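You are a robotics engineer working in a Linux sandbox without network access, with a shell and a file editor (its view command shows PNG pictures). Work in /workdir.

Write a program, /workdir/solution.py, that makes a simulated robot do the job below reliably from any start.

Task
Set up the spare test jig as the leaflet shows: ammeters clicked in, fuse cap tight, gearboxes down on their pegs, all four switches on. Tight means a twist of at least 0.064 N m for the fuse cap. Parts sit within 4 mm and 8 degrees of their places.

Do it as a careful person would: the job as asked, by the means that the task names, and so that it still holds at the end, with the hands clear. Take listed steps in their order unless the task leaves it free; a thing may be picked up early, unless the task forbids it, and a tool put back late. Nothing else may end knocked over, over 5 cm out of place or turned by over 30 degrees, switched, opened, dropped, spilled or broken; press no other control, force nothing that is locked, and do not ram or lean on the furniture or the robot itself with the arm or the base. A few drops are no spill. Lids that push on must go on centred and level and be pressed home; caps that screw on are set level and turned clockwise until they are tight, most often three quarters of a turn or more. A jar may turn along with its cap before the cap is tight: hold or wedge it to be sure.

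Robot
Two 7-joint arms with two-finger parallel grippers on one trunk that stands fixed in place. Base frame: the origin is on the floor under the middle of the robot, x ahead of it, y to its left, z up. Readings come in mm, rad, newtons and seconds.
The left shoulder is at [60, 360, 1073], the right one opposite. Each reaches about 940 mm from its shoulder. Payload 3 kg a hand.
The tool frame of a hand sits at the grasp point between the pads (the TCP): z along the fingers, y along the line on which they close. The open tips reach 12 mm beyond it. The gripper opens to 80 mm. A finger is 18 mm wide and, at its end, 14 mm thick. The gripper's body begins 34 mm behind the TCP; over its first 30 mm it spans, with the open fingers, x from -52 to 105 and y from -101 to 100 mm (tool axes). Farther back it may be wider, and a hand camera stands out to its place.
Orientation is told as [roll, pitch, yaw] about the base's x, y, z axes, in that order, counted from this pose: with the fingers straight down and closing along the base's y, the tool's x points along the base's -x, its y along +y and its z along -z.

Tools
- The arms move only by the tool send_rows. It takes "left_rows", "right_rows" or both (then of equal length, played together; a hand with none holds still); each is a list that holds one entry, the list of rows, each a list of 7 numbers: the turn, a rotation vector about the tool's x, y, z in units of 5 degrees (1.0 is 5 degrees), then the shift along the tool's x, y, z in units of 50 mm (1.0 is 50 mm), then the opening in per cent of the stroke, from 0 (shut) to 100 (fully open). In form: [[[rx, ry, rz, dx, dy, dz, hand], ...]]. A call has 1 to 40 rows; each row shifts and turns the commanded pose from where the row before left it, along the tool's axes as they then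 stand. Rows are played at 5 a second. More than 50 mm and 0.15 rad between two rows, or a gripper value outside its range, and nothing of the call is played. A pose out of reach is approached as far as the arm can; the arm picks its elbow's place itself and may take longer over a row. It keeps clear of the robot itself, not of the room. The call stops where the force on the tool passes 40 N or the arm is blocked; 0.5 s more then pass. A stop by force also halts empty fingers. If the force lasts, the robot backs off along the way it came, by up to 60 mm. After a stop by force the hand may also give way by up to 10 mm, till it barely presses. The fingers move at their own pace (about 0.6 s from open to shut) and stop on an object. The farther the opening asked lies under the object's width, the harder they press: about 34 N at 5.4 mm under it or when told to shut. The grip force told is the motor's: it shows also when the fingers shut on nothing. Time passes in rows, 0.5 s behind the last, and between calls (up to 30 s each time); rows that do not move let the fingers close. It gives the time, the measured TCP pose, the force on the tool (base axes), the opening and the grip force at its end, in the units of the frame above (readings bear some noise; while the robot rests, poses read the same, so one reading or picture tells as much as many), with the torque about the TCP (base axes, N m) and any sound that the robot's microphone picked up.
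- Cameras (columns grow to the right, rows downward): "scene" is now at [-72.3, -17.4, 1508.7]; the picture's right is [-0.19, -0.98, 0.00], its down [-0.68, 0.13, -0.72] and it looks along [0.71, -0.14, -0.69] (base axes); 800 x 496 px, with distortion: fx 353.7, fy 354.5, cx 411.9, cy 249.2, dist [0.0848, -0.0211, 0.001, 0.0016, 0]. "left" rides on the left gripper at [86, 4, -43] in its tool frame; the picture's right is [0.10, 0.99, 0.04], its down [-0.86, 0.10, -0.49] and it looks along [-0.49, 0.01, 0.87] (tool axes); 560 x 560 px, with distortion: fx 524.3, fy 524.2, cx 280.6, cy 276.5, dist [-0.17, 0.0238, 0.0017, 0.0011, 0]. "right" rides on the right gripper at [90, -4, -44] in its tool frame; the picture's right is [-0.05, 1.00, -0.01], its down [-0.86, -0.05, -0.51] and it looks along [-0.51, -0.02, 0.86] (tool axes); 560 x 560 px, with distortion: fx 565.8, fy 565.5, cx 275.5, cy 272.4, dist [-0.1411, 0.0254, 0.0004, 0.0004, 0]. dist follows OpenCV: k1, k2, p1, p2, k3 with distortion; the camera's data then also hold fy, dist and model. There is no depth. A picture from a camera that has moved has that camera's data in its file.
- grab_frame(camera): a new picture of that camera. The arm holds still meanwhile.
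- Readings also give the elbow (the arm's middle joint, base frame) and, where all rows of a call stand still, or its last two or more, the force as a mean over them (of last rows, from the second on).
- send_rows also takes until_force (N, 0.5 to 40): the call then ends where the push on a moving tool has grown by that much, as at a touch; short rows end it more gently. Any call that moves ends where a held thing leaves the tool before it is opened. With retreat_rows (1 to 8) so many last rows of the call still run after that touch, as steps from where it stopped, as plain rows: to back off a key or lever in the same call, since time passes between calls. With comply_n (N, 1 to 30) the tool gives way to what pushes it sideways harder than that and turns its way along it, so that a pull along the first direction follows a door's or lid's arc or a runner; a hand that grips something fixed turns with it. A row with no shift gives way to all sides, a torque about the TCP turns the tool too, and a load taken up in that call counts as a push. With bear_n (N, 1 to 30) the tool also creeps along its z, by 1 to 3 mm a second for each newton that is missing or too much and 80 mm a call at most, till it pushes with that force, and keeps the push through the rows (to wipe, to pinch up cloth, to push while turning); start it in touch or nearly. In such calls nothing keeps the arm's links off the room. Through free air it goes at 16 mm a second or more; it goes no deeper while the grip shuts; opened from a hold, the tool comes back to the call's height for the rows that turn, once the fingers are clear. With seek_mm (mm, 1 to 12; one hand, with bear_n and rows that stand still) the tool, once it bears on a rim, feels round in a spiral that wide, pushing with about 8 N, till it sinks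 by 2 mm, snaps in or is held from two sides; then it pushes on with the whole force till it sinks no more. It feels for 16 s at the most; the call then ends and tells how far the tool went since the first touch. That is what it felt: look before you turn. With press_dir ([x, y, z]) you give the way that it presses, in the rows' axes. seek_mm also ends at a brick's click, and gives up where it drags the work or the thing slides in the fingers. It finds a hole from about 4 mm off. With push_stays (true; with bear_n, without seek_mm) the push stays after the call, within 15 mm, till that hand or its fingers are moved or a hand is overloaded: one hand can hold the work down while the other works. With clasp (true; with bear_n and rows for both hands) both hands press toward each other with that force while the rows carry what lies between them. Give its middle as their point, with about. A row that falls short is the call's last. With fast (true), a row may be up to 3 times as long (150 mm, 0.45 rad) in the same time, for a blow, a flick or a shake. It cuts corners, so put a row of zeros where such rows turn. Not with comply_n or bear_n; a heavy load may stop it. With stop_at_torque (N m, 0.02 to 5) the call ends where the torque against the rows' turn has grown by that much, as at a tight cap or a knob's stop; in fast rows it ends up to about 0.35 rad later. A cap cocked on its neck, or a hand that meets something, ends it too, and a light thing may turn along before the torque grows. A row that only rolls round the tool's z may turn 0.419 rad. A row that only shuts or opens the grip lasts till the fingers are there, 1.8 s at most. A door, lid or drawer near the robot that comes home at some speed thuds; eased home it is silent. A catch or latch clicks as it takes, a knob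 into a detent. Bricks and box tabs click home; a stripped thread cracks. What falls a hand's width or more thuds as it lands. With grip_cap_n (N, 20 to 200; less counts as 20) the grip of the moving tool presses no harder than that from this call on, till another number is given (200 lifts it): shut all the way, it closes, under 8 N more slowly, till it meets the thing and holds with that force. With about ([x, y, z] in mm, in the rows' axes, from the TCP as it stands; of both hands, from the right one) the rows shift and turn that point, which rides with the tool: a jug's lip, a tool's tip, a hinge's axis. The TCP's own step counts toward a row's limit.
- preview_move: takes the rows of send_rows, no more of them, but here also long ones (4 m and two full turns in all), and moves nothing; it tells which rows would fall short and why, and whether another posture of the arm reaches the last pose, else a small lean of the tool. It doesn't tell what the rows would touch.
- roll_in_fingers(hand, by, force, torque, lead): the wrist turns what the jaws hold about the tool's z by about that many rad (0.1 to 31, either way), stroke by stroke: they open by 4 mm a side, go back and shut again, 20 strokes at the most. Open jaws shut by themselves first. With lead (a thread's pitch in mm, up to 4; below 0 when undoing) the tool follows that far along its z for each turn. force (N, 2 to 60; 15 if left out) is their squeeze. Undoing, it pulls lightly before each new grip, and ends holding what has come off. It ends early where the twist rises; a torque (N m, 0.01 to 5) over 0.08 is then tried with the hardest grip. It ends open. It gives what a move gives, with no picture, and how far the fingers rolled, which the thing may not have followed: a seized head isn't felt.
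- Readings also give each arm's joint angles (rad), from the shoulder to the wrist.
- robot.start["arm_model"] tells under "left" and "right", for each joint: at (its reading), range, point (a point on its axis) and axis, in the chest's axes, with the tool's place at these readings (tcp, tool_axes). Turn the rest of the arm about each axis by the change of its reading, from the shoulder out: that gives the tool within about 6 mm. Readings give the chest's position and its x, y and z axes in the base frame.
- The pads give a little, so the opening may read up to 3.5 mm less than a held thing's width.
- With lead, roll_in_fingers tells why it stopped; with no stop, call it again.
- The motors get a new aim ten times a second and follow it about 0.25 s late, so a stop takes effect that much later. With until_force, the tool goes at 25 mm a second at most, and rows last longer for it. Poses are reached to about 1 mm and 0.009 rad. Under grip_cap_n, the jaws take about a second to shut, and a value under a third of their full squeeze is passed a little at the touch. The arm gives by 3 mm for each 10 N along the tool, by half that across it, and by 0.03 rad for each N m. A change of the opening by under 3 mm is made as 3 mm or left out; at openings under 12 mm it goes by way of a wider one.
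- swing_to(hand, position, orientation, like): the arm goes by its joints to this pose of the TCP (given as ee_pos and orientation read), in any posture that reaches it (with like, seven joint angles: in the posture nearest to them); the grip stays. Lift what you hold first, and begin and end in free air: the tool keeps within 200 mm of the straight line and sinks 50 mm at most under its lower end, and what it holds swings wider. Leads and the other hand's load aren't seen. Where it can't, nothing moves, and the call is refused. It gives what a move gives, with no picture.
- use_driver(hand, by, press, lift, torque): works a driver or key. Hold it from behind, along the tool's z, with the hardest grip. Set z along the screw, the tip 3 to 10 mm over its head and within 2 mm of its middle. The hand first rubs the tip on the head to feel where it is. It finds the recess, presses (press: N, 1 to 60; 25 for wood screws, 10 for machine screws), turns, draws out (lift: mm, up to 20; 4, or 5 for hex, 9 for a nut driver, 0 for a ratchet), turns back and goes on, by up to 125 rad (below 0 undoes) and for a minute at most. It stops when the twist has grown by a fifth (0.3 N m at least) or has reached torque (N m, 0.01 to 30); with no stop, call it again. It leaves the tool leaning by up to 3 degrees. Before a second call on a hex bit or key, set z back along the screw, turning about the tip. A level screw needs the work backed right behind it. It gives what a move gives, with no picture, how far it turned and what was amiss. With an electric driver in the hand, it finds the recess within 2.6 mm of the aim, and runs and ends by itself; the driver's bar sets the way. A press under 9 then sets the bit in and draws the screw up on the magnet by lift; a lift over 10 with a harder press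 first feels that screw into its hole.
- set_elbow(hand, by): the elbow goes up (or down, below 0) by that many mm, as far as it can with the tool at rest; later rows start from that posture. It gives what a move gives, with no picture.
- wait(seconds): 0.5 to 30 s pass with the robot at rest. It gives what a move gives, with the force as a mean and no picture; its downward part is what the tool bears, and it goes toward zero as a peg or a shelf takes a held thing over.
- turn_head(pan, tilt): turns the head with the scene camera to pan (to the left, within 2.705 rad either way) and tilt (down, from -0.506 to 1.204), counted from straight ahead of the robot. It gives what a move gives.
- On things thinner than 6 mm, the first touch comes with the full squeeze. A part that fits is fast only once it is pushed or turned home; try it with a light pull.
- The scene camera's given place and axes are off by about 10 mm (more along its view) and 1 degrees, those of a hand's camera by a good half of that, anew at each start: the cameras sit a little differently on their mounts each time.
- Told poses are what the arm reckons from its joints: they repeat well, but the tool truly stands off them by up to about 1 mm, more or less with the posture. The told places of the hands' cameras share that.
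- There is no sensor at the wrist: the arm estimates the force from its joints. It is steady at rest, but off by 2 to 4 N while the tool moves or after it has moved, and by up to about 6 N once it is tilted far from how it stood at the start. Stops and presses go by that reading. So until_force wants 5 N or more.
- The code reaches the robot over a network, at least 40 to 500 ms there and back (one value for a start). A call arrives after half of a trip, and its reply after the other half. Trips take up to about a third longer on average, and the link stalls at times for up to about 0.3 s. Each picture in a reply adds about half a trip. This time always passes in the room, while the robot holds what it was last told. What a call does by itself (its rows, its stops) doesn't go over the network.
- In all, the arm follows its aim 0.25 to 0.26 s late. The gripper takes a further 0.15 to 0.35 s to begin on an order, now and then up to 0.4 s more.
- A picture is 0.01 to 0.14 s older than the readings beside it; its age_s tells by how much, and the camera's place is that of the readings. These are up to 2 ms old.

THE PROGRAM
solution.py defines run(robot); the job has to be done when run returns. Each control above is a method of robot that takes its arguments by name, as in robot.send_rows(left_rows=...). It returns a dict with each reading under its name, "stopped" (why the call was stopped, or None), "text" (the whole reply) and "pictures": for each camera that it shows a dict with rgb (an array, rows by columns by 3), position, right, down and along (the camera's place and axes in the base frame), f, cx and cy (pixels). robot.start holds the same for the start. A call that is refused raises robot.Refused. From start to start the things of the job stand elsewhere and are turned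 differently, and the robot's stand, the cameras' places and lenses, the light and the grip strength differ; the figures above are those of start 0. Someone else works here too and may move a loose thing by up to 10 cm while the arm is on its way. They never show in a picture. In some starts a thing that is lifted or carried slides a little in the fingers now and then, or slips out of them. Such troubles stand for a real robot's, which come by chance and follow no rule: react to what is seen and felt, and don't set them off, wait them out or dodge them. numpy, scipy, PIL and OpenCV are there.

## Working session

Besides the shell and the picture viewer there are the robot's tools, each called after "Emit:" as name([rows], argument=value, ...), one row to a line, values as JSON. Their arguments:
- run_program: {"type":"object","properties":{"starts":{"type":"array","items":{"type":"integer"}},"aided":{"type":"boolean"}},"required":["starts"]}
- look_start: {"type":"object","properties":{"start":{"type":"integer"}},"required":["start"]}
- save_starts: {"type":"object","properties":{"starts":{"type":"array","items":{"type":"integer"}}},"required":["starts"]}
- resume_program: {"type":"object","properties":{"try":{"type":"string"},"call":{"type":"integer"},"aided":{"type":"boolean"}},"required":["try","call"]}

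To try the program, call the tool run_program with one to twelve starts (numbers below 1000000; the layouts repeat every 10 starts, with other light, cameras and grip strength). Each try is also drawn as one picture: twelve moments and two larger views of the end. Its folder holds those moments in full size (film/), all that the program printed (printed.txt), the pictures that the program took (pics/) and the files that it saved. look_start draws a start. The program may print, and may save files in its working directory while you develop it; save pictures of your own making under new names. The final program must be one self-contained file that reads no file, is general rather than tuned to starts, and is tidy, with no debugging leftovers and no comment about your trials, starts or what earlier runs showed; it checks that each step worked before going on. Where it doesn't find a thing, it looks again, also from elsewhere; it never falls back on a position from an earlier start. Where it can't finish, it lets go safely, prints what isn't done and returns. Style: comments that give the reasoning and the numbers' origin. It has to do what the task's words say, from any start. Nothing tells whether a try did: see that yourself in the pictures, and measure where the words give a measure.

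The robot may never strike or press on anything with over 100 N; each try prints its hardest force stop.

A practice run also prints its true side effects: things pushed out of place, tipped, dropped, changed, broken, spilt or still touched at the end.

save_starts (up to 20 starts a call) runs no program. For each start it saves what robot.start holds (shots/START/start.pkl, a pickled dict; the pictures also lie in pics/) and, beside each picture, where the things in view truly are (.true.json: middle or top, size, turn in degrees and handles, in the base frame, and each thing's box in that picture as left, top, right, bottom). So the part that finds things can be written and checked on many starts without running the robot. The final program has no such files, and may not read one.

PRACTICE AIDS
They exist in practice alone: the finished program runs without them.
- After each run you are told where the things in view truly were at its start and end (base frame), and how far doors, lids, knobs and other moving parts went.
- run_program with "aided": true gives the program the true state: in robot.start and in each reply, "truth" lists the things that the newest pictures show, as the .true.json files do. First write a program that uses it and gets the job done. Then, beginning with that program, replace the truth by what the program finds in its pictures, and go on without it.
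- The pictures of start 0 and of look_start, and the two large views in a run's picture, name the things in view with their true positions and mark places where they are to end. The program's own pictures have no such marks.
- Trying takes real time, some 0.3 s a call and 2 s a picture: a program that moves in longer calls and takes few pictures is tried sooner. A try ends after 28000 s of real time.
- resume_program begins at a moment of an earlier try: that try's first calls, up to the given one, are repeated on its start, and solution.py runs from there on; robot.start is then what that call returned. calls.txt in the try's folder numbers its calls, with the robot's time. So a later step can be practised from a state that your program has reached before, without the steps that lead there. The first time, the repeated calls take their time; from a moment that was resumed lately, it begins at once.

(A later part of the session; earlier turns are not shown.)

```bash
cd /workdir && cat src/45_jig.py src/50_hand.py src/60_cell.py dev/collect2.py
```

```text
# ---------------------------------------------------------------------------
# Finding the jig, which also serves to calibrate the cameras.
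# ---------------------------------------------------------------------------

USUAL_BENCH_HEIGHT = 740.0  # only a first guess for the search; the true height is fitted


class Jig:
    def __init__(self, T, scale):
        self.T, self.scale = T, scale
        self.shape = Shape(jig_solids(), scale, 4.0)
        self.boxes = Boxes.spanning(jig_spans(), scale).at(T)
        self.bench = T[2, 3]
        self.bearing = np.degrees(np.arctan2(T[1, 1], T[0, 1]))  # of the look from its front to its back

    def at(self, x, y, z):
        """The pose with the jig's axes at a place given in model measures."""
        return self.T @ shift(self.scale * np.array([x, y, z], float))

    def point(self, x, y, z):
        """A place given in mm along the jig's axes."""
        return apply(self.T, [x, y, z])


def spot_jig(view):
    """Match the jig's plan (white deck, grey plates, black sockets) against a view laid flat."""
    cell = 4.0
    level = USUAL_BENCH_HEIGHT + PLATE_TOP
    xs, ys = np.arange(200, 1300, cell), np.arange(-1000, 1000, cell)
    ground = np.stack(np.broadcast_arrays(xs[:, None], ys, level), -1)
    flat = sample(view.look[..., 0], view.project(ground), 1.0)
    offsets = np.stack(np.meshgrid(*[np.arange(-72, 73) * cell] * 2, indexing="ij"), -1)
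    best = (-1, None, None)
    for yaw, scale in zip(*grid(np.arange(-126, -53, 3), np.arange(0.88, 1.17, 0.035))):
        axes = turn(EZ, yaw)
        x, y = np.moveaxis(offsets @ axes[:2, :2] / scale + [0, 105], -1, 0)
        from_bay = abs(x % 100 - 50)
        inside = (abs(x) < 196) & (y > -24) & (y < 232)
        plan = 1.0 - 0.5 * ((from_bay < 34) & (y > 24) & (y < 150)) - 0.9 * ((from_bay < 30) & (y > 186) & (y < 224))
        plan = cv2.GaussianBlur(np.float32(plan), (0, 0), 0.8)
        match = np.nan_to_num(cv2.matchTemplate(flat, plan, cv2.TM_CCOEFF_NORMED, mask=np.uint8(inside)), posinf=0)
        match[match > 1] = 0
        i, j = np.unravel_index(match.argmax(), match.shape)
        if match[i, j] > best[0]:
            middle = shift([xs[i + 72], ys[j + 72], USUAL_BENCH_HEIGHT])
            best = (match[i, j], middle @ axes @ shift([0, -105 * scale, 0]), scale)
    return Jig(*best[1:]) if best[0] > 0.45 else None


def slide_onto(jig, view, reach):
    """The level shift of the jig under which its light and dark surfaces best match the view."""
    points, normals, material = jig.shape.skin(90)
    eye = apply(inverse(jig.T), view.eye)
    seen = (((eye - points) * normals).sum(1) > 0) & (points[:, 2] > DECK * jig.scale - 1)
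    seen[seen] = jig.shape.cast(eye, points[seen]).min(1) > 0.999
    seen &= view.sees(apply(jig.T, points))
    points, expected = apply(jig.T, points[seen]), LOOK_TABLE[material[seen], 0]
    if len(points) < 100:
        return points[:0], np.zeros(3)
    steps = np.arange(-reach, reach + 1, 3)
    shifts = np.stack(grid(steps, steps, [0]), 1)
    found = sample(view.look[..., 0], view.project(points + shifts[:, None]), np.nan)
    found = np.nan_to_num(found - np.nanmean(found, 1, keepdims=True))
    return points, shifts[(unit(found) @ (expected - expected.mean())).argmax()]


def calibrate(jig, views, rough=False):
    """Fit the jig's place, turn and scale together with the cameras' corrections."""
    cameras = list({id(view.camera): view.camera for view in views}.values())
    # A camera is said to be off by some mm and tenths of a degree.
    usual_error = np.tile([8.0, 8, 8, 0.015, 0.015, 0.015], len(cameras))

    def solve(misses, softness):
        first = np.concatenate([np.r_[c.correction[:3, 3], rotation_vector(c.correction)] for c in cameras])

        def placed(x):
            for camera, step in zip(cameras, (x[5:] * usual_error).reshape(-1, 6)):
                camera.correction = nudged(np.eye(4), step)
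            return jig.T @ shift(x[:3]) @ turn(EZ, x[3] / 4), 1 + x[4] / 200

        fit = least_squares(lambda x: np.r_[misses(*placed(x)), softness * x[5:], x[:5] / 100],
                            np.r_[np.zeros(5), first / usual_error], loss="cauchy", f_scale=softness, max_nfev=15)
        T, growth = placed(fit.x)
        return Jig(T, jig.scale * growth)

    for reach in (42, 18) if rough else ():
        slid = [(view, *slide_onto(jig, view, reach)) for view in views]
        pairs = [(view, apply(inverse(jig.T), points[::40]), view.project(points[::40] + step))
                 for view, points, step in slid]
        jig = solve(lambda T, growth: np.concatenate(
            [(view.project(apply(T, points * growth)) - uv).ravel() for view, points, uv in pairs]), 8)
    for reach in (8, 6, 4, 3, 2, 1.2) if rough else (2, 1.2, 1):
        matches = [Edges(jig.shape, jig.T, view, reach) for view in views]
        jig = solve(lambda T, growth: np.concatenate(
            [np.sqrt(m.worth * m.sure) * m.misses(m.view.project(apply(T, m.points * growth)))
             / np.maximum(m.mm_per_px / 0.6, 1) for m in matches]), 0.3 * reach)
    return jig, [agreement([m], 0.8)[0] for m in matches]


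def bench_colour(jig, views):
    """The bench top's colour in these views: the commonest one beside the jig."""
    x, y, z = grid(np.r_[-560:-220:8, 280:580:8], np.arange(-20, 420, 8), [0])
    spots = apply(jig.T, np.c_[x, y, z])
    colours = np.concatenate([sample(view.rgb, view.project(spots[view.sees(spots, jig.boxes)])) for view in views])
    logs = np.log(colours + 1.0)
    if len(logs) < 200:
        return None
    traits = np.c_[logs[:, 1] / 0.2, (logs[:, 0] - logs[:, 2]) / 0.06]
    tries = traits[::len(traits) // 200]
    alike = norm(tries[:, None] - traits, axis=2) < 1
    return np.median(colours[alike[(alike.sum(1) * np.exp(0.2 * tries[:, 0])).argmax()]], 0)


# ---------------------------------------------------------------------------
# Moving: one hand with its arm and camera.
# ---------------------------------------------------------------------------

class Setback(Exception):
    """A step didn't work; the caller looks again and tries anew."""


class Hand:
    def __init__(self, cell, name):
        self.cell, self.name = cell, name
        start = cell.robot.start
        self.arm = Kinematics(start["arm_model"][name], start["chest position"])
        self.camera = Camera()
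        self.told_mounts = [inverse(self.tool) @ told_pose(start["pictures"][name])]
        self.opening = min(self.width, STROKE)
        self.load = None  # the part in the fingers
        self.load_pose = None  # and its pose in tool axes
        # Beside the head camera's view of the bench and out of the other arm's way.
        self.rest = pose(TOOL_DOWN, self.arm.shoulder + [320, self.arm.side * 200, 50])

    @property
    def other(self):
        return next(hand for hand in self.cell.hands if hand is not self)

    def reading(self, what):
        return np.array(self.cell.readings[f"{self.name}_{what}"], float)

    @property
    def tool(self):
        return pose(Rotation.from_euler("xyz", self.reading("orientation")).as_matrix() @ TOOL_DOWN,
                    self.reading("ee_pos"))

    @property
    def joints(self):
        return self.reading("joint angles")

    @property
    def width(self):
        return float(self.reading("gripper_width"))

    @property
    def force(self):
        return self.reading("contact_force")

    @property
    def told_mount(self):
        mean = np.mean(self.told_mounts, 0)
        return frame(mean[:3, 2], mean[:3, 0], mean[:3, 3])

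    @property
    def mount(self):
        """The camera's pose in tool axes."""
        return self.told_mount @ self.camera.correction

    @property
    def body(self):
        """The hand without its fingers, in tool axes."""
        return HAND_BODY + CAMERA_CASE.at(self.mount)

    def boxes(self):
        """The hand as it is now, with its load, in tool axes."""
        boxes = finger_boxes(self.width) + self.body
        return boxes + self.load.kind.boxes.at(self.load_pose) if self.load else boxes

    def room_taken(self):
        return self.boxes().at(self.tool) + self.arm.link_boxes(self.joints)

    # -- rows ---------------------------------------------------------------

    def play(self, rows, **options):
        return self.cell.call("send_rows", **{self.name + "_rows": [rows]}, **options)

    def rows_along(self, path, step=40.0, step_angle=0.12):
        """Rows from the measured pose through the poses of the path."""
        rows, T = [], self.tool
        for goal in path:
            spin, way = rotation_vector(inverse(T) @ goal), goal[:3, 3] - T[:3, 3]
            count = int(max(norm(way) / step, norm(spin) / step_angle)) + 1
            for k in range(count):
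                R = T[:3, :3] @ rotation(spin * k / count)
                rows.append(np.r_[np.degrees(spin) / count / 5, way @ R / count / 50,
                                  100 * self.opening / STROKE].tolist())
            T = goal
        return rows

    def glide(self, *path, step=40.0, step_angle=0.12, **options):
        """Move in straight lines through the poses. Gives why it stopped, or None."""
        rows = self.rows_along(path, step, step_angle)
        for first in range(0, len(rows), 40):
            stopped = self.play(rows[first:first + 40], **options)["stopped"]
            if stopped:
                return stopped
        return None

    def hold_still(self, rows=1, **options):
        return self.play([[0, 0, 0, 0, 0, 0, 100 * self.opening / STROKE]] * rows, **options)

    def grip(self, opening, **options):
        self.opening = float(np.clip(opening, 0, STROKE))
        self.hold_still(**options)

    # -- free air -----------------------------------------------------------

    def room_at(self, q, obstacles):
        """Least gap between the obstacles and this arm with hand and load, for postures q."""
        return (self.boxes().at(self.arm.forward(q)[0]) + self.arm.link_boxes(q)).gap(obstacles)

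    def route(self, start, goal, obstacles):
        """Postures that lead clear from start to goal by straight swings of the joints, or None.

        The stations are both ends raised or drawn back and some high places; legs are checked lazily.
        """
        ends = self.arm.forward(np.array([start, goal]))[0]
        nodes = [start, goal]
        for T, q in zip(ends, (start, goal)):
            inward = unit((self.arm.shoulder - T[:3, 3]) * [1, 1, 0])
            moves = [-60 * T[:3, 2], -140 * T[:3, 2], 70 * EZ, 120 * EZ + 60 * inward, 200 * EZ + 150 * inward,
                     100 * EZ + 150 * self.arm.side * EY]
            found, strain = self.arm.solve(shift(moves) @ T, q)
            nodes += list(found[np.isfinite(strain)])
        rest = self.arm.solve(self.rest)[0][0]
        nodes = np.array(nodes + [rest, (2 * rest + start + goal) / 4])
        lengths = abs(nodes[:, None] - nodes).max(2) + 0.6
        # 25 mm all along, except that near an end the gap may shrink to what it is there.
        needs = np.r_[np.minimum(self.room_at(nodes[:2], obstacles) - 2, 25), np.full(len(nodes) - 2, 25.0)]
        checked = set()
        while True:
            total, before = dijkstra(lengths, indices=0, return_predecessors=True)
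            if not np.isfinite(total[1]):
                return None
            order = [1]
            while order[0]:
                order.insert(0, before[order[0]])
            for a, b in zip(order, order[1:]):
                if (a, b) in checked:
                    continue
                q = np.linspace(nodes[a], nodes[b], int(lengths[a, b] * 20))
                need = np.minimum(needs[a] + 80 * abs(q - q[0]).max(1), needs[b] + 80 * abs(q - q[-1]).max(1))
                if (self.room_at(q, obstacles) < np.minimum(need, 25)).any():
                    lengths[a, b] = lengths[b, a] = np.inf
                    break
                checked.add((a, b))
            else:
                return nodes[order]

    def swing(self, q):
        T = self.arm.forward(q)[0]
        orientation = Rotation.from_matrix(T[:3, :3] @ TOOL_DOWN).as_euler("xyz")
        try:
            return self.cell.call("swing_to", hand=self.name, position=T[:3, 3].tolist(),
                                  orientation=orientation.tolist(), like=q.tolist())["stopped"]
        except self.cell.robot.Refused:
            count = int(abs(q - self.joints).max() * 10) + 2
            return self.glide(*self.arm.forward(np.linspace(self.joints, q, count)[1:])[0])

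    def travel(self, T, near=None):
        """Go through free air to the pose T, in a posture like `near`."""
        goal, strain = self.arm.solve(T, self.joints if near is None else near, 0.15 if near is None else 3.0)
        if not np.isfinite(strain[0]):
            raise Setback("a pose is out of reach")
        stations = self.route(self.joints, goal[0], self.cell.obstacles() + self.other.room_taken())
        if stations is None and not self.other.load and not self.other.resting and T is not self.rest:
            self.other.park()
            stations = self.route(self.joints, goal[0], self.cell.obstacles() + self.other.room_taken())
        if stations is None:
            raise Setback("no clear way to a pose")
        for q in stations[1:]:
            stopped = self.swing(q)
            if stopped:
                raise Setback(f"stopped on the way: {stopped}")
        distance, angle = apart(self.tool, T)
        if distance > 6 or angle > 3:
            raise Setback("the arm fell short of a pose")

    @property
    def resting(self):
        return apart(self.tool, self.rest)[0] < 20

    def park(self):
        if not self.resting:
            self.travel(self.rest)

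    # -- pictures -----------------------------------------------------------

    def snap(self):
        picture = self.cell.robot.grab_frame(camera=self.name)["pictures"][self.name]
        self.told_mounts.append(inverse(self.tool) @ told_pose(picture))
        fingers = [finger_boxes(hand.width).grown(2).at(hand.tool) for hand in self.cell.hands]
        other = self.other
        return View(picture, self.camera,
                    fingers[0] + fingers[1] + other.body.grown(3).at(other.tool) + other.arm.link_boxes(other.joints))

    def look_at(self, target, distance, bearing, dip, unlike=()):
        """A picture of the target from as near the wished side as the arm gets with a free sight.

        bearing is the direction of view about z and dip its slope, in degrees. It keeps away from
        the directions of the views in `unlike`. Gives None if there is no such place.
        """
        bearings, dips, distances, rolls = grid(bearing + np.arange(-75, 76, 15), np.arange(10, 86, 7.5),
                                                distance * np.array([0.85, 1, 1.25, 1.6]), (-40, 0, 40))
        sights = turn(EZ, bearings) @ turn(EY, dips)
        along = sights[:, :3, 0]
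        cameras = frame(along, sights[:, :3, 1], target - along * distances[:, None]) @ turn(EZ, rolls)
        wished = (turn(EZ, bearing) @ turn(EY, dip))[:3, 0]
        cost = (12 * np.arccos(np.clip(along @ wished, -1, 1)) + 10 * abs(np.log(distances / distance))
                + abs(rolls) / 20 + abs(bearings - bearing) / 60)
        for view in unlike:
            cost += 30 * np.maximum(0.6 - np.arccos(np.clip(along @ unit(target - view.eye), -1, 1)), 0)
        tools = cameras @ inverse(self.mount)
        obstacles = self.cell.obstacles() + self.other.room_taken()
        hiders = self.cell.fixtures() + self.other.body.at(self.other.tool) + self.other.arm.link_boxes(self.other.joints)
        for length in np.unique(distances):
            beam = Boxes.spanning([(-8, 8, -8, 8, 0, length - 45)]).at(cameras[distances == length])
            cost[distances == length] += 15 * (beam.gap(hiders, 1) < 0)
        q, strain = self.arm.solve(tools, self.joints)
        best = np.argsort(cost + strain)[:120]
        best = best[np.isfinite(strain[best])]
        for k in best[self.room_at(q[best], obstacles) > 30][:3]:
            try:
                self.travel(tools[k], q[k])
                return self.snap()
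            except Setback:
                continue
        return None


# ---------------------------------------------------------------------------
# The robot at the bench, and what it knows of the things there.
# ---------------------------------------------------------------------------

# The trunk with the head, and the pillars that carry the shoulders, in the base frame.
TRUNK = Boxes.spanning([(-300, 60, -200, 200, 0, 1650), (-100, 170, -480, 480, 0, 1000)])


class Cell:
    def __init__(self, robot):
        self.robot, self.readings = robot, robot.start
        self.hands = [Hand(self, "left"), Hand(self, "right")]
        self.head = Camera()
        self.jig = None
        self.leaflet = None
        self.holder = None
        self.parts = []
        self.surveyed = False

    def call(self, control, **arguments):
        self.readings = getattr(self.robot, control)(**arguments)
        return self.readings

    def fixtures(self):
        """Boxes round what stays where it is: bench, jig and leaflet."""
        if not self.jig:
            return Boxes.spanning([(350, 1500, -1500, 1500, 0, USUAL_BENCH_HEIGHT + 150)])
        # The bench begins at most 100 mm before the switches; the next bench has tall things on it.
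        boxes = Boxes.spanning([(-1500, 1500, -100, 900, -60, 0), (740, 1500, -100, 900, 0, 140),
                                (700, 1500, 230, 900, 0, 330)]).at(self.jig.T) + self.jig.boxes
        return boxes + (self.leaflet or Boxes.spanning([(-330, 380, 290, 600, 0, 310)]).at(self.jig.T))

    def obstacles(self, without=()):
        boxes = self.fixtures() + TRUNK
        if self.jig and not self.surveyed:
            boxes += Boxes.spanning([(-650, 650, -100, 450, 0, 100)]).at(self.jig.T)
        return boxes

    def head_view(self):
        return View(self.robot.grab_frame(camera="scene")["pictures"]["scene"], self.head,
                    self.hands[0].room_taken() + self.hands[1].room_taken())

    def find_jig(self):
        for hand in self.hands:
            hand.park()
        pan, tilt = self.readings["head pan, tilt"]
        for other_pan in (pan + 0.5, pan - 0.5, pan):
            overview = self.head_view()
            self.jig = spot_jig(overview)
            if self.jig:
                break
            self.call("turn_head", pan=other_pan, tilt=tilt)
        else:
            raise Setback("the jig isn't to be seen")
        return overview

    def survey(self):
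        overview = self.find_jig()
        views = []
        # Target (x, y), distance, bearing and dip of the right hand's pictures; the left mirrors them.
        tour = [(400, 60, 480, -30, 62), (400, 290, 480, -25, 62), (120, 130, 300, -50, 55), (60, 200, 460, 0, 70),
                (130, 90, 280, 5, 78), (110, 170, 280, 35, 48), (150, 270, 380, 70, 62), (400, 290, 460, 35, 62),
                (400, 60, 460, 45, 62)]
        for hand in self.hands:
            mirror = -hand.arm.side
            for x, y, distance, bearing, dip in tour:
                view = hand.look_at(self.jig.point(mirror * x, y, 50), distance, self.jig.bearing + mirror * bearing, dip)
                views += [view] if view else []
        return overview, views
import pickle, time
def run(robot):
    recs=[]; g=robot.grab_frame; t0=time.time()
    cell=Cell(robot); vi=View.__init__
    def init(self,picture,camera,hiders=Boxes()):
        vi(self,picture,camera,hiders); recs.append(dict(pic=picture,cam=[cell.hands[0].camera,cell.hands[1].camera,cell.head].index(camera),hiders=(hiders.poses,hiders.halves),readings={k:v for k,v in cell.readings.items() if k!='pictures'}))
    View.__init__=init
    ov,views=cell.survey()
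    print(len(views),cell.jig.T[:3,3].round(),round(cell.jig.scale,3),round(time.time()-t0))
    pickle.dump(dict(start=dict(robot.start),recs=recs),open('data.pkl','wb'))
```

Emit:
run_program(starts=[0], aided=true)

```text
start 0: the program ran to its end; ended at 62 s after 39 calls; force stops 0; side effects: none; picture: runs/007_start0/film.png
truly, at the start (base frame, mm): yellow gearbox middle [750.0, 218.0, 781.0], turned -119.0 degrees; yellow gearbox middle [774.0, 51.0, 775.0], turned 77.0 degrees; yellow gearbox middle [897.0, 95.0, 781.0], turned -100.0 degrees; yellow gearbox middle [872.0, 258.0, 775.0], turned 30.0 degrees; plug-in ammeter middle [699.0, -716.0, 750.0], turned 81.0 degrees; plug-in ammeter middle [564.0, -665.0, 750.0], turned -173.0 degrees; plug-in ammeter middle [692.0, -411.0, 753.0], turned -100.0 degrees; plug-in ammeter middle [494.0, -526.0, 750.0], turned -23.0 degrees; fuse cap middle [675.0, -472.0, 752.0], turned 13.0 degrees; spare jig first switch middle [652.0, 11.0, 799.0], turned to -0.0 degrees (shut 0.0, open 32.0); spare jig fourth switch middle [585.0, -278.0, 799.0], turned to -0.0 degrees (shut 0.0, open 32.0); spare jig second switch middle [630.0, -85.0, 799.0], turned to -0.0 degrees (shut 0.0, open 32.0); spare jig third switch middle [608.0, -182.0, 799.0], turned to -0.0 degrees (shut 0.0, open 32.0); meter holder middle [669.0, -545.0, 751.0], turned -102.0 degrees
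truly, at the end (base frame, mm): yellow gearbox middle [750.0, 218.0, 781.0], turned -119.0 degrees; yellow gearbox middle [774.0, 51.0, 775.0], turned 77.0 degrees; yellow gearbox middle [897.0, 95.0, 781.0], turned -100.0 degrees; yellow gearbox middle [872.0, 258.0, 775.0], turned 30.0 degrees; plug-in ammeter middle [699.0, -716.0, 750.0], turned 81.0 degrees; plug-in ammeter middle [564.0, -665.0, 750.0], turned -173.0 degrees; plug-in ammeter middle [692.0, -411.0, 753.0], turned -100.0 degrees; plug-in ammeter middle [494.0, -526.0, 750.0], turned -23.0 degrees; fuse cap middle [675.0, -472.0, 752.0], turned 13.0 degrees; meter holder middle [669.0, -545.0, 751.0], turned -102.0 degrees
truly, parts that move: spare jig first switch turns from 0 (shut) to 32 (open) degrees: -0 at the start, -0 to -0 on the way, -0 at the end; spare jig fourth switch turns from 0 (shut) to 32 (open) degrees: -0 at the start, -0 to -0 on the way, -0 at the end; spare jig second switch turns from 0 (shut) to 32 (open) degrees: -0 at the start, -0 to -0 on the way, -0 at the end; spare jig third switch turns from 0 (shut) to 32 (open) degrees: -0 at the start, -0 to -0 on the way, -0 at the end
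18 [ 615. -150.  740.] 0.985 57
```

```bash
cd /workdir && ls -la runs/007_start0 runs/007_start0/pics | head -70 && cat runs/007_start0/calls.txt | cut -c1-150 && cat dev/mont.py dev/tools.py dev/fitp.py dev/truth.py
```

```text
runs/007_start0:
total 22328
drwxr-xr-x  4 agent agent     4096 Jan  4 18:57 .
drwxr-xr-x 10 agent agent     4096 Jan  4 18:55 ..
-rw-r--r--  1 agent agent      767 Jan  1  1970 calls.txt
-rw-r--r--  1 agent agent 21346395 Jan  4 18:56 data.pkl
drwxr-xr-x  2 agent agent     4096 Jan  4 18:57 film
-rw-r--r--  1 agent agent  1433984 Jan  1  1970 film.png
drwxr-xr-x  2 agent agent     4096 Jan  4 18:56 pics
-rw-r--r--  1 agent agent       32 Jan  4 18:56 printed.txt
-rw-r--r--  1 agent agent    50067 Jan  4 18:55 solution.py

runs/007_start0/pics:
total 10196
drwxr-xr-x 2 agent agent   4096 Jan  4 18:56 .
drwxr-xr-x 4 agent agent   4096 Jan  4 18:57 ..
-rw-r--r-- 1 agent agent    269 Jan  1  1970 000_left.json
-rw-r--r-- 1 agent agent 442417 Jan  1  1970 000_left.png
-rw-r--r-- 1 agent agent    272 Jan  1  1970 000_right.json
-rw-r--r-- 1 agent agent 473581 Jan  1  1970 000_right.png
-rw-r--r-- 1 agent agent    274 Jan  1  1970 000_scene.json
-rw-r--r-- 1 agent agent 523090 Jan  1  1970 000_scene.png
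-rw-r--r-- 1 agent agent    274 Jan  1  1970 003_scene.json
-rw-r--r-- 1 agent agent 512792 Jan  1  1970 003_scene.png
-rw-r--r-- 1 agent agent    272 Jan  1  1970 006_left.json
-rw-r--r-- 1 agent agent 431387 Jan  1  1970 006_left.png
-rw-r--r-- 1 agent agent    271 Jan  1  1970 008_left.json
-rw-r--r-- 1 agent agent 416838 Jan  1  1970 008_left.png
-rw-r--r-- 1 agent agent    270 Jan  1  1970 011_left.json
-rw-r--r-- 1 agent agent 432558 Jan  1  1970 011_left.png
-rw-r--r-- 1 agent agent    274 Jan  1  1970 013_left.json
-rw-r--r-- 1 agent agent 454592 Jan  1  1970 013_left.png
-rw-r--r-- 1 agent agent    271 Jan  1  1970 016_left.json
-rw-r--r-- 1 agent agent 453236 Jan  1  1970 016_left.png
-rw-r--r-- 1 agent agent    270 Jan  1  1970 018_left.json
-rw-r--r-- 1 agent agent 451541 Jan  1  1970 018_left.png
-rw-r--r-- 1 agent agent    275 Jan  1  1970 021_left.json
-rw-r--r-- 1 agent agent 458470 Jan  1  1970 021_left.png
-rw-r--r-- 1 agent agent    272 Jan  1  1970 023_left.json
-rw-r--r-- 1 agent agent 419315 Jan  1  1970 023_left.png
-rw-r--r-- 1 agent agent    272 Jan  1  1970 026_left.json
-rw-r--r-- 1 agent agent 439872 Jan  1  1970 026_left.png
-rw-r--r-- 1 agent agent    275 Jan  1  1970 028_right.json
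-rw-r--r-- 1 agent agent 488323 Jan  1  1970 028_right.png
-rw-r--r-- 1 agent agent    274 Jan  1  1970 031_right.json
-rw-r--r-- 1 agent agent 488327 Jan  1  1970 031_right.png
-rw-r--r-- 1 agent agent    275 Jan  1  1970 033_right.json
-rw-r--r-- 1 agent agent 498658 Jan  1  1970 033_right.png
-rw-r--r-- 1 agent agent    274 Jan  1  1970 036_right.json
-rw-r--r-- 1 agent agent 478820 Jan  1  1970 036_right.png
-rw-r--r-- 1 agent agent    276 Jan  1  1970 038_right.json
-rw-r--r-- 1 agent agent 462263 Jan  1  1970 038_right.png
-rw-r--r-- 1 agent agent    274 Jan  1  1970 041_right.json
-rw-r--r-- 1 agent agent 489403 Jan  1  1970 041_right.png
-rw-r--r-- 1 agent agent    278 Jan  1  1970 043_right.json
-rw-r--r-- 1 agent agent 495134 Jan  1  1970 043_right.png
-rw-r--r-- 1 agent agent    273 Jan  1  1970 046_right.json
-rw-r--r-- 1 agent agent 495105 Jan  1  1970 046_right.png
-rw-r--r-- 1 agent agent    275 Jan  1  1970 048_right.json
-rw-r--r-- 1 agent agent 497632 Jan  1  1970 048_right.png
1 3.0 s swing_to
2 4.5 s swing_to
3 4.8 s grab_frame
4 12.3 s swing_to
5 12.6 s grab_frame
6 15.2 s swing_to
7 15.4 s grab_frame
8 18.3 s swing_to
9 18.6 s grab_frame
10 22.4 s swing_to
11 22.6 s grab_frame
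12 24.9 s swing_to
13 25.1 s grab_frame
14 26.9 s swing_to
15 27.2 s grab_frame
16 30.7 s swing_to
17 30.9 s grab_frame
18 33.0 s swing_to
19 33.2 s grab_frame
20 35.8 s swing_to
21 36.0 s grab_frame
22 38.7 s swing_to
23 39.0 s grab_frame
24 41.8 s swing_to
25 42.0 s grab_frame
26 44.5 s swing_to
27 44.8 s grab_frame
28 47.4 s swing_to
29 47.7 s grab_frame
30 49.8 s swing_to
31 50.1 s grab_frame
32 52.5 s swing_to
33 52.7 s grab_frame
34 56.1 s swing_to
35 56.3 s grab_frame
36 58.6 s swing_to
37 58.9 s grab_frame
38 61.8 s swing_to
39 62.1 s grab_frame
import sys,glob
from PIL import Image, ImageDraw
def mont(files,out,cols=3,size=560,rot=True):
    rows=(len(files)+cols-1)//cols
    im=Image.new('RGB',(cols*size,rows*size))
    for i,f in enumerate(files):
        a=Image.open(f).convert('RGB')
        if rot and a.size[0]==a.size[1]: a=a.rotate(180)
        a=a.resize((size,int(size*a.size[1]/a.size[0])),Image.LANCZOS)
        ImageDraw.Draw(a).text((3,3),f.split('/')[-1],fill=(255,0,255))
        im.paste(a,((i%cols)*size,(i//cols)*size))
    im.save(out)
if __name__=='__main__':
    mont(sys.argv[3:],'/workdir/pics/m.png',int(sys.argv[1]),int(sys.argv[2]))
import json,glob,pickle,numpy as np,cv2
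from scipy.spatial.transform import Rotation as Rot
np.set_printoptions(precision=2,suppress=True,linewidth=160)
def loadpic(f):
    f=f[:-4] if f.endswith('.png') else f
    c=json.load(open(f+'.json')); c={k:(np.array(v,float) if isinstance(v,list) else v) for k,v in c.items()}
    c['rgb']=cv2.imread(f+'.png')[:,:,::-1].copy(); c['file']=f; return c
def proj(c,P):
    P=np.asarray(P,float); Q=(P-c['position'])@np.array([c['right'],c['down'],c['along']]).T
    x,y=Q[...,0]/Q[...,2],Q[...,1]/Q[...,2]; k1,k2,p1,p2,k3=c['dist']; r=x*x+y*y; d=1+k1*r+k2*r*r
    return np.stack([c['f']*(x*d+2*p1*x*y+p2*(r+2*x*x))+c['cx'],c['fy']*(y*d+p1*(r+2*y*y)+2*p2*x*y)+c['cy']],-1)
def rect(c,O,U,V,ur,vr,k=3,grid=10,pr=None,gamma=0.7):
    u,v=np.meshgrid(np.arange(ur[0],ur[1],1/k),np.arange(vr[1],vr[0],-1/k))
    P=np.asarray(O,float)+u[...,None]*np.asarray(U,float)+v[...,None]*np.asarray(V,float)
    m=(pr(P) if pr else proj(c,P)).astype(np.float32)
    im=cv2.remap(c['rgb'] if isinstance(c,dict) else c,m[...,0],m[...,1],cv2.INTER_CUBIC)
    im=(255*(im/255.)**gamma).astype(np.uint8)
    return addgrid(im,ur,vr,k,grid) if grid else im
def addgrid(im,ur,vr,k,grid):
    o=im.copy()
    for a in range(int(np.ceil(ur[0]/grid))*grid,int(ur[1]),grid):
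        x=int(round((a-ur[0])*k)); cv2.line(o,(x,0),(x,im.shape[0]),(0,255,255),1)
    for a in range(int(np.ceil(vr[0]/grid))*grid,int(vr[1]),grid):
        y=int(round((vr[1]-a)*k)); cv2.line(o,(0,y),(im.shape[1],y),(0,255,255),1)
    im=cv2.addWeighted(im,0.75,o,0.25,0)
    for a in range(int(np.ceil(ur[0]/grid))*grid,int(ur[1]),grid):
        cv2.putText(im,str(a),(int((a-ur[0])*k)-8,10),0,0.33,(255,0,0),1)
    for a in range(int(np.ceil(vr[0]/grid))*grid,int(vr[1]),grid):
        cv2.putText(im,str(a),(0,int((vr[1]-a)*k)+3),0,0.33,(255,0,0),1)
    return im
def tile(ims,cols,out='/workdir/pics/m.png'):
    h=max(i.shape[0] for i in ims); w=max(i.shape[1] for i in ims); rows=(len(ims)+cols-1)//cols
    o=np.zeros((rows*h,cols*w,3),np.uint8)
    for i,a in enumerate(ims):
        if a.ndim==2: a=np.dstack([a]*3)
        o[(i//cols)*h:(i//cols)*h+a.shape[0],(i%cols)*w:(i%cols)*w+a.shape[1]]=a
    cv2.imwrite(out,o[:,:,::-1])
from tools import *
from sol import *
PICS=pickle.load(open('/workdir/dev/ba8.pkl','rb'))['pics']
CR,CL=Camera(),Camera(); CR.bench_rgb=np.median(PICS[13]['rgb'][50:150,100:300].reshape(-1,3),0); CL.bench_rgb=np.array([112,114,114.])
def V(i): return View(PICS[i],CR if i<32 else CL)
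def draw(v,items,k=2,crop=None,ms=None):
    im=cv2.resize(v.rgb,None,fx=k,fy=k,interpolation=cv2.INTER_CUBIC); im=(255*(im/255.)**0.8).astype(np.uint8)
    for shape,T in items:
        idx,_,_=shape.outline(apply(inverse(T),v.eye))
        for p in v.project(apply(T,shape.points[idx])):
            if abs(p).max()<2000: cv2.circle(im,tuple(np.round(((p+.5)*k-.5)*16).astype(int)),14,(255,0,255),-1,cv2.LINE_AA,4)
    if crop is not None:
        c=((v.project(crop[0])+.5)*k).astype(int); r=crop[1]
        im=cv2.getRectSubPix(im,(2*r,2*r),(float(c[0]),float(c[1])))
    return im[::-1,::-1].copy()
def fit_params(build,P,groups,scale,reaches,spacing=3,fixed=(),posefree=np.ones(6),sig=3.0):
    """groups: list of [T, views]; fits named params and poses."""
    names=[n for n in P if n not in fixed]
    for reach in reaches:
        sol=build(P); sh=Shape(sol,scale,spacing)
        # derivative of sample points wrt params through nearest vertices on edge
        dP=np.zeros((len(names),len(sh.points),3))
        ia=np.zeros((len(sh.points),2),int); w=np.zeros(len(sh.points))
        for s,(m,c) in enumerate(sh.solids):
            I=np.nonzero(sh.solid==s)[0]; d=c[None]-sh.points[I,None]; t=(d*sh.directions[I,None]).sum(2); on=norm(d-t[...,None]*sh.directions[I,None],axis=2)<1e-4
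            a=np.where(on,t,np.inf).argmin(1); b=np.where(on,t,-np.inf).argmax(1); ta,tb=t[np.arange(len(I)),a],t[np.arange(len(I)),b]
            off=sum(len(x[1]) for x in sh.solids[:s]); ia[I]=np.c_[a,b]+off; w[I]=-ta/(tb-ta)
        base=np.concatenate([c for _,c in sol])
        for k,n in enumerate(names):
            d=(np.concatenate([c for _,c in build({**P,n:P[n]+0.01})])-base)/0.01*scale
            dP[k]=d[ia[:,0]]*(1-w[:,None])+d[ia[:,1]]*w[:,None]
        Js=[];rs=[];ws=[];allm=[]
        for g,(T,views) in enumerate(groups):
            for v in views:
                m=Edges(sh,T,v,reach); allm.append(m); tc=inverse(v.pose)@T; q=apply(tc,m.points); n=m.normals*v.focal/q[:,2:]*m.mm_per_px[:,None]
                sl=np.c_[n,-(n*q[:,:2]).sum(1)/q[:,2]]@tc[:3,:3]; J=np.zeros((len(q),len(names)+6*len(groups)))
                J[:,:len(names)]=(dP[:,m.index]*sl).sum(2).T; J[:,len(names)+6*g:len(names)+6*g+6]=np.c_[sl,np.cross(m.points,sl)]*posefree
                Js.append(J); rs.append(m.misses(v.project(apply(T,m.points)))); ws.append(m.worth*m.sure)
        J=np.concatenate(Js);r=np.concatenate(rs);w0=np.concatenate(ws); x=np.zeros(J.shape[1])
        for _ in range(5):
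            w=w0/(1+((r+J@x)/(0.3*reach))**2); H=J.T@(J*w[:,None])+np.eye(len(x))*sig; x=-np.linalg.solve(H,J.T@(w*r))
        for k,n in enumerate(names): P[n]+=x[k]
        for g,G in enumerate(groups): G[0]=nudged(G[0],x[len(names)+6*g:][:6])
    print('agreement',agreement(allm,0.5)); print({k:round(float(v),2) for k,v in P.items()})
    return Shape(build(P),scale,spacing)
from tools import *
from sol import *
def truth(layout):
    out={}; sw={}
    for s in (layout%10,layout%10+10):
        for t in json.load(open(f'/workdir/shots/{s}/pics/000_scene.true.json'))['things']:
            if 'switch' in t['name']: sw[('first','second','third','fourth').index(t['name'].split()[2])]=np.array(t['pivot'])
            elif not any(norm(np.subtract(t['centre'],o['centre']))<5 for o in out.get(t['name'],[])): out.setdefault(t['name'],[]).append(t)
    if len(sw)<2:
        for f in glob.glob(f'/workdir/shots/*{layout%10}/pics/*.true.json'):
            for t in json.load(open(f))['things']:
                if 'switch' in t['name']: sw[('first','second','third','fourth').index(t['name'].split()[2])]=np.array(t['pivot'])
    k=np.array(list(sw)); d,c=np.polyfit(k-1.5,np.array(list(sw.values())),1); s=norm(d)/100; X=unit(d*[1,1,0])
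    out['scale']=s; out['jig']=frame(EZ,X,c+X*12*s-EZ*53*s); return out
```

View /workdir/runs/007_start0/film.png

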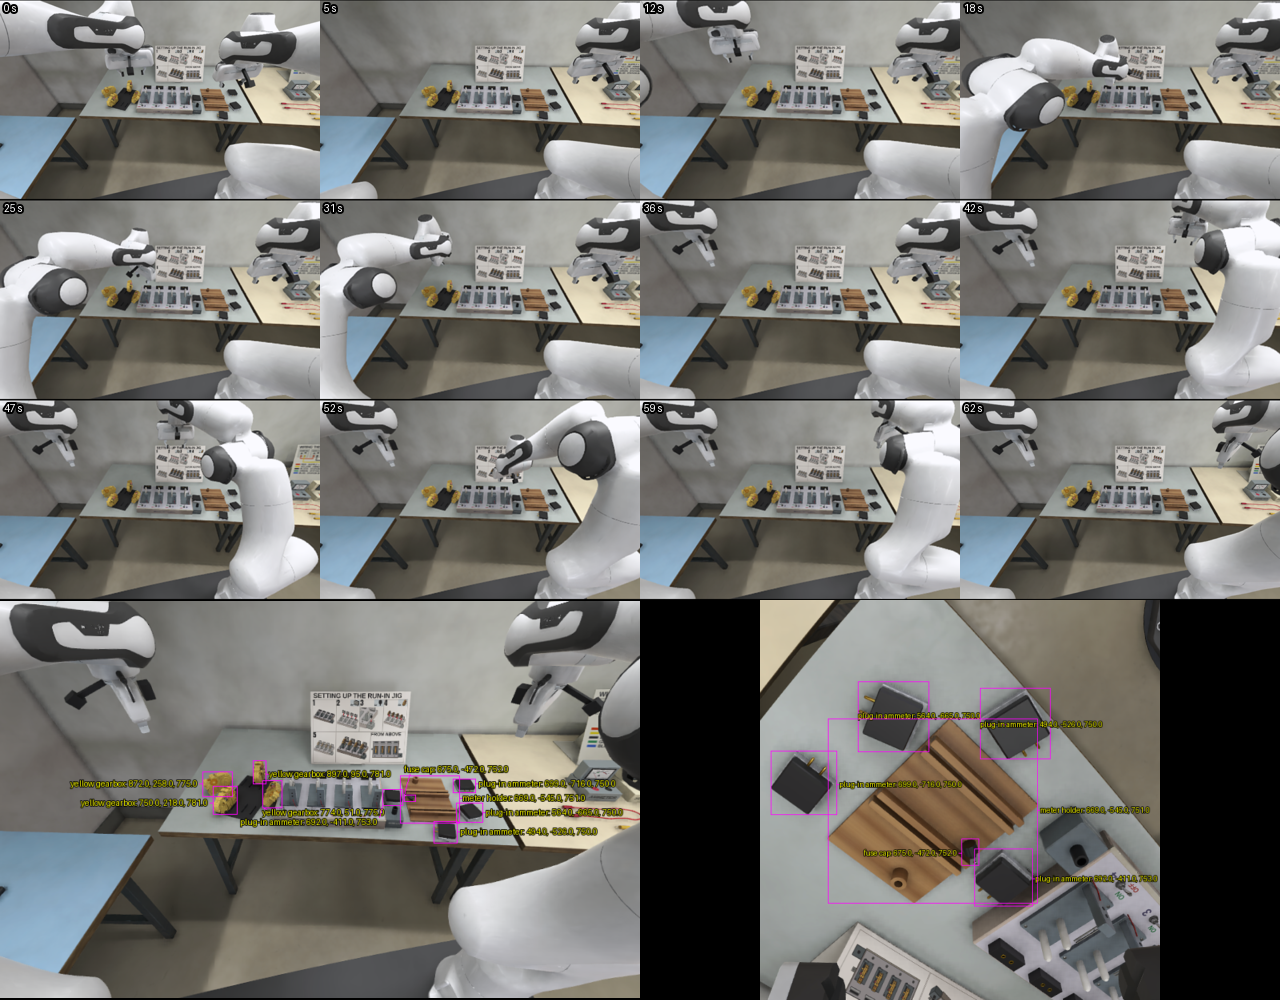

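```bash
cd /workdir && python dev/mont.py 6 300 $(ls runs/007_start0/pics/*.png | grep -v -e 000_ -e scene)
```

```text
(no output)
```

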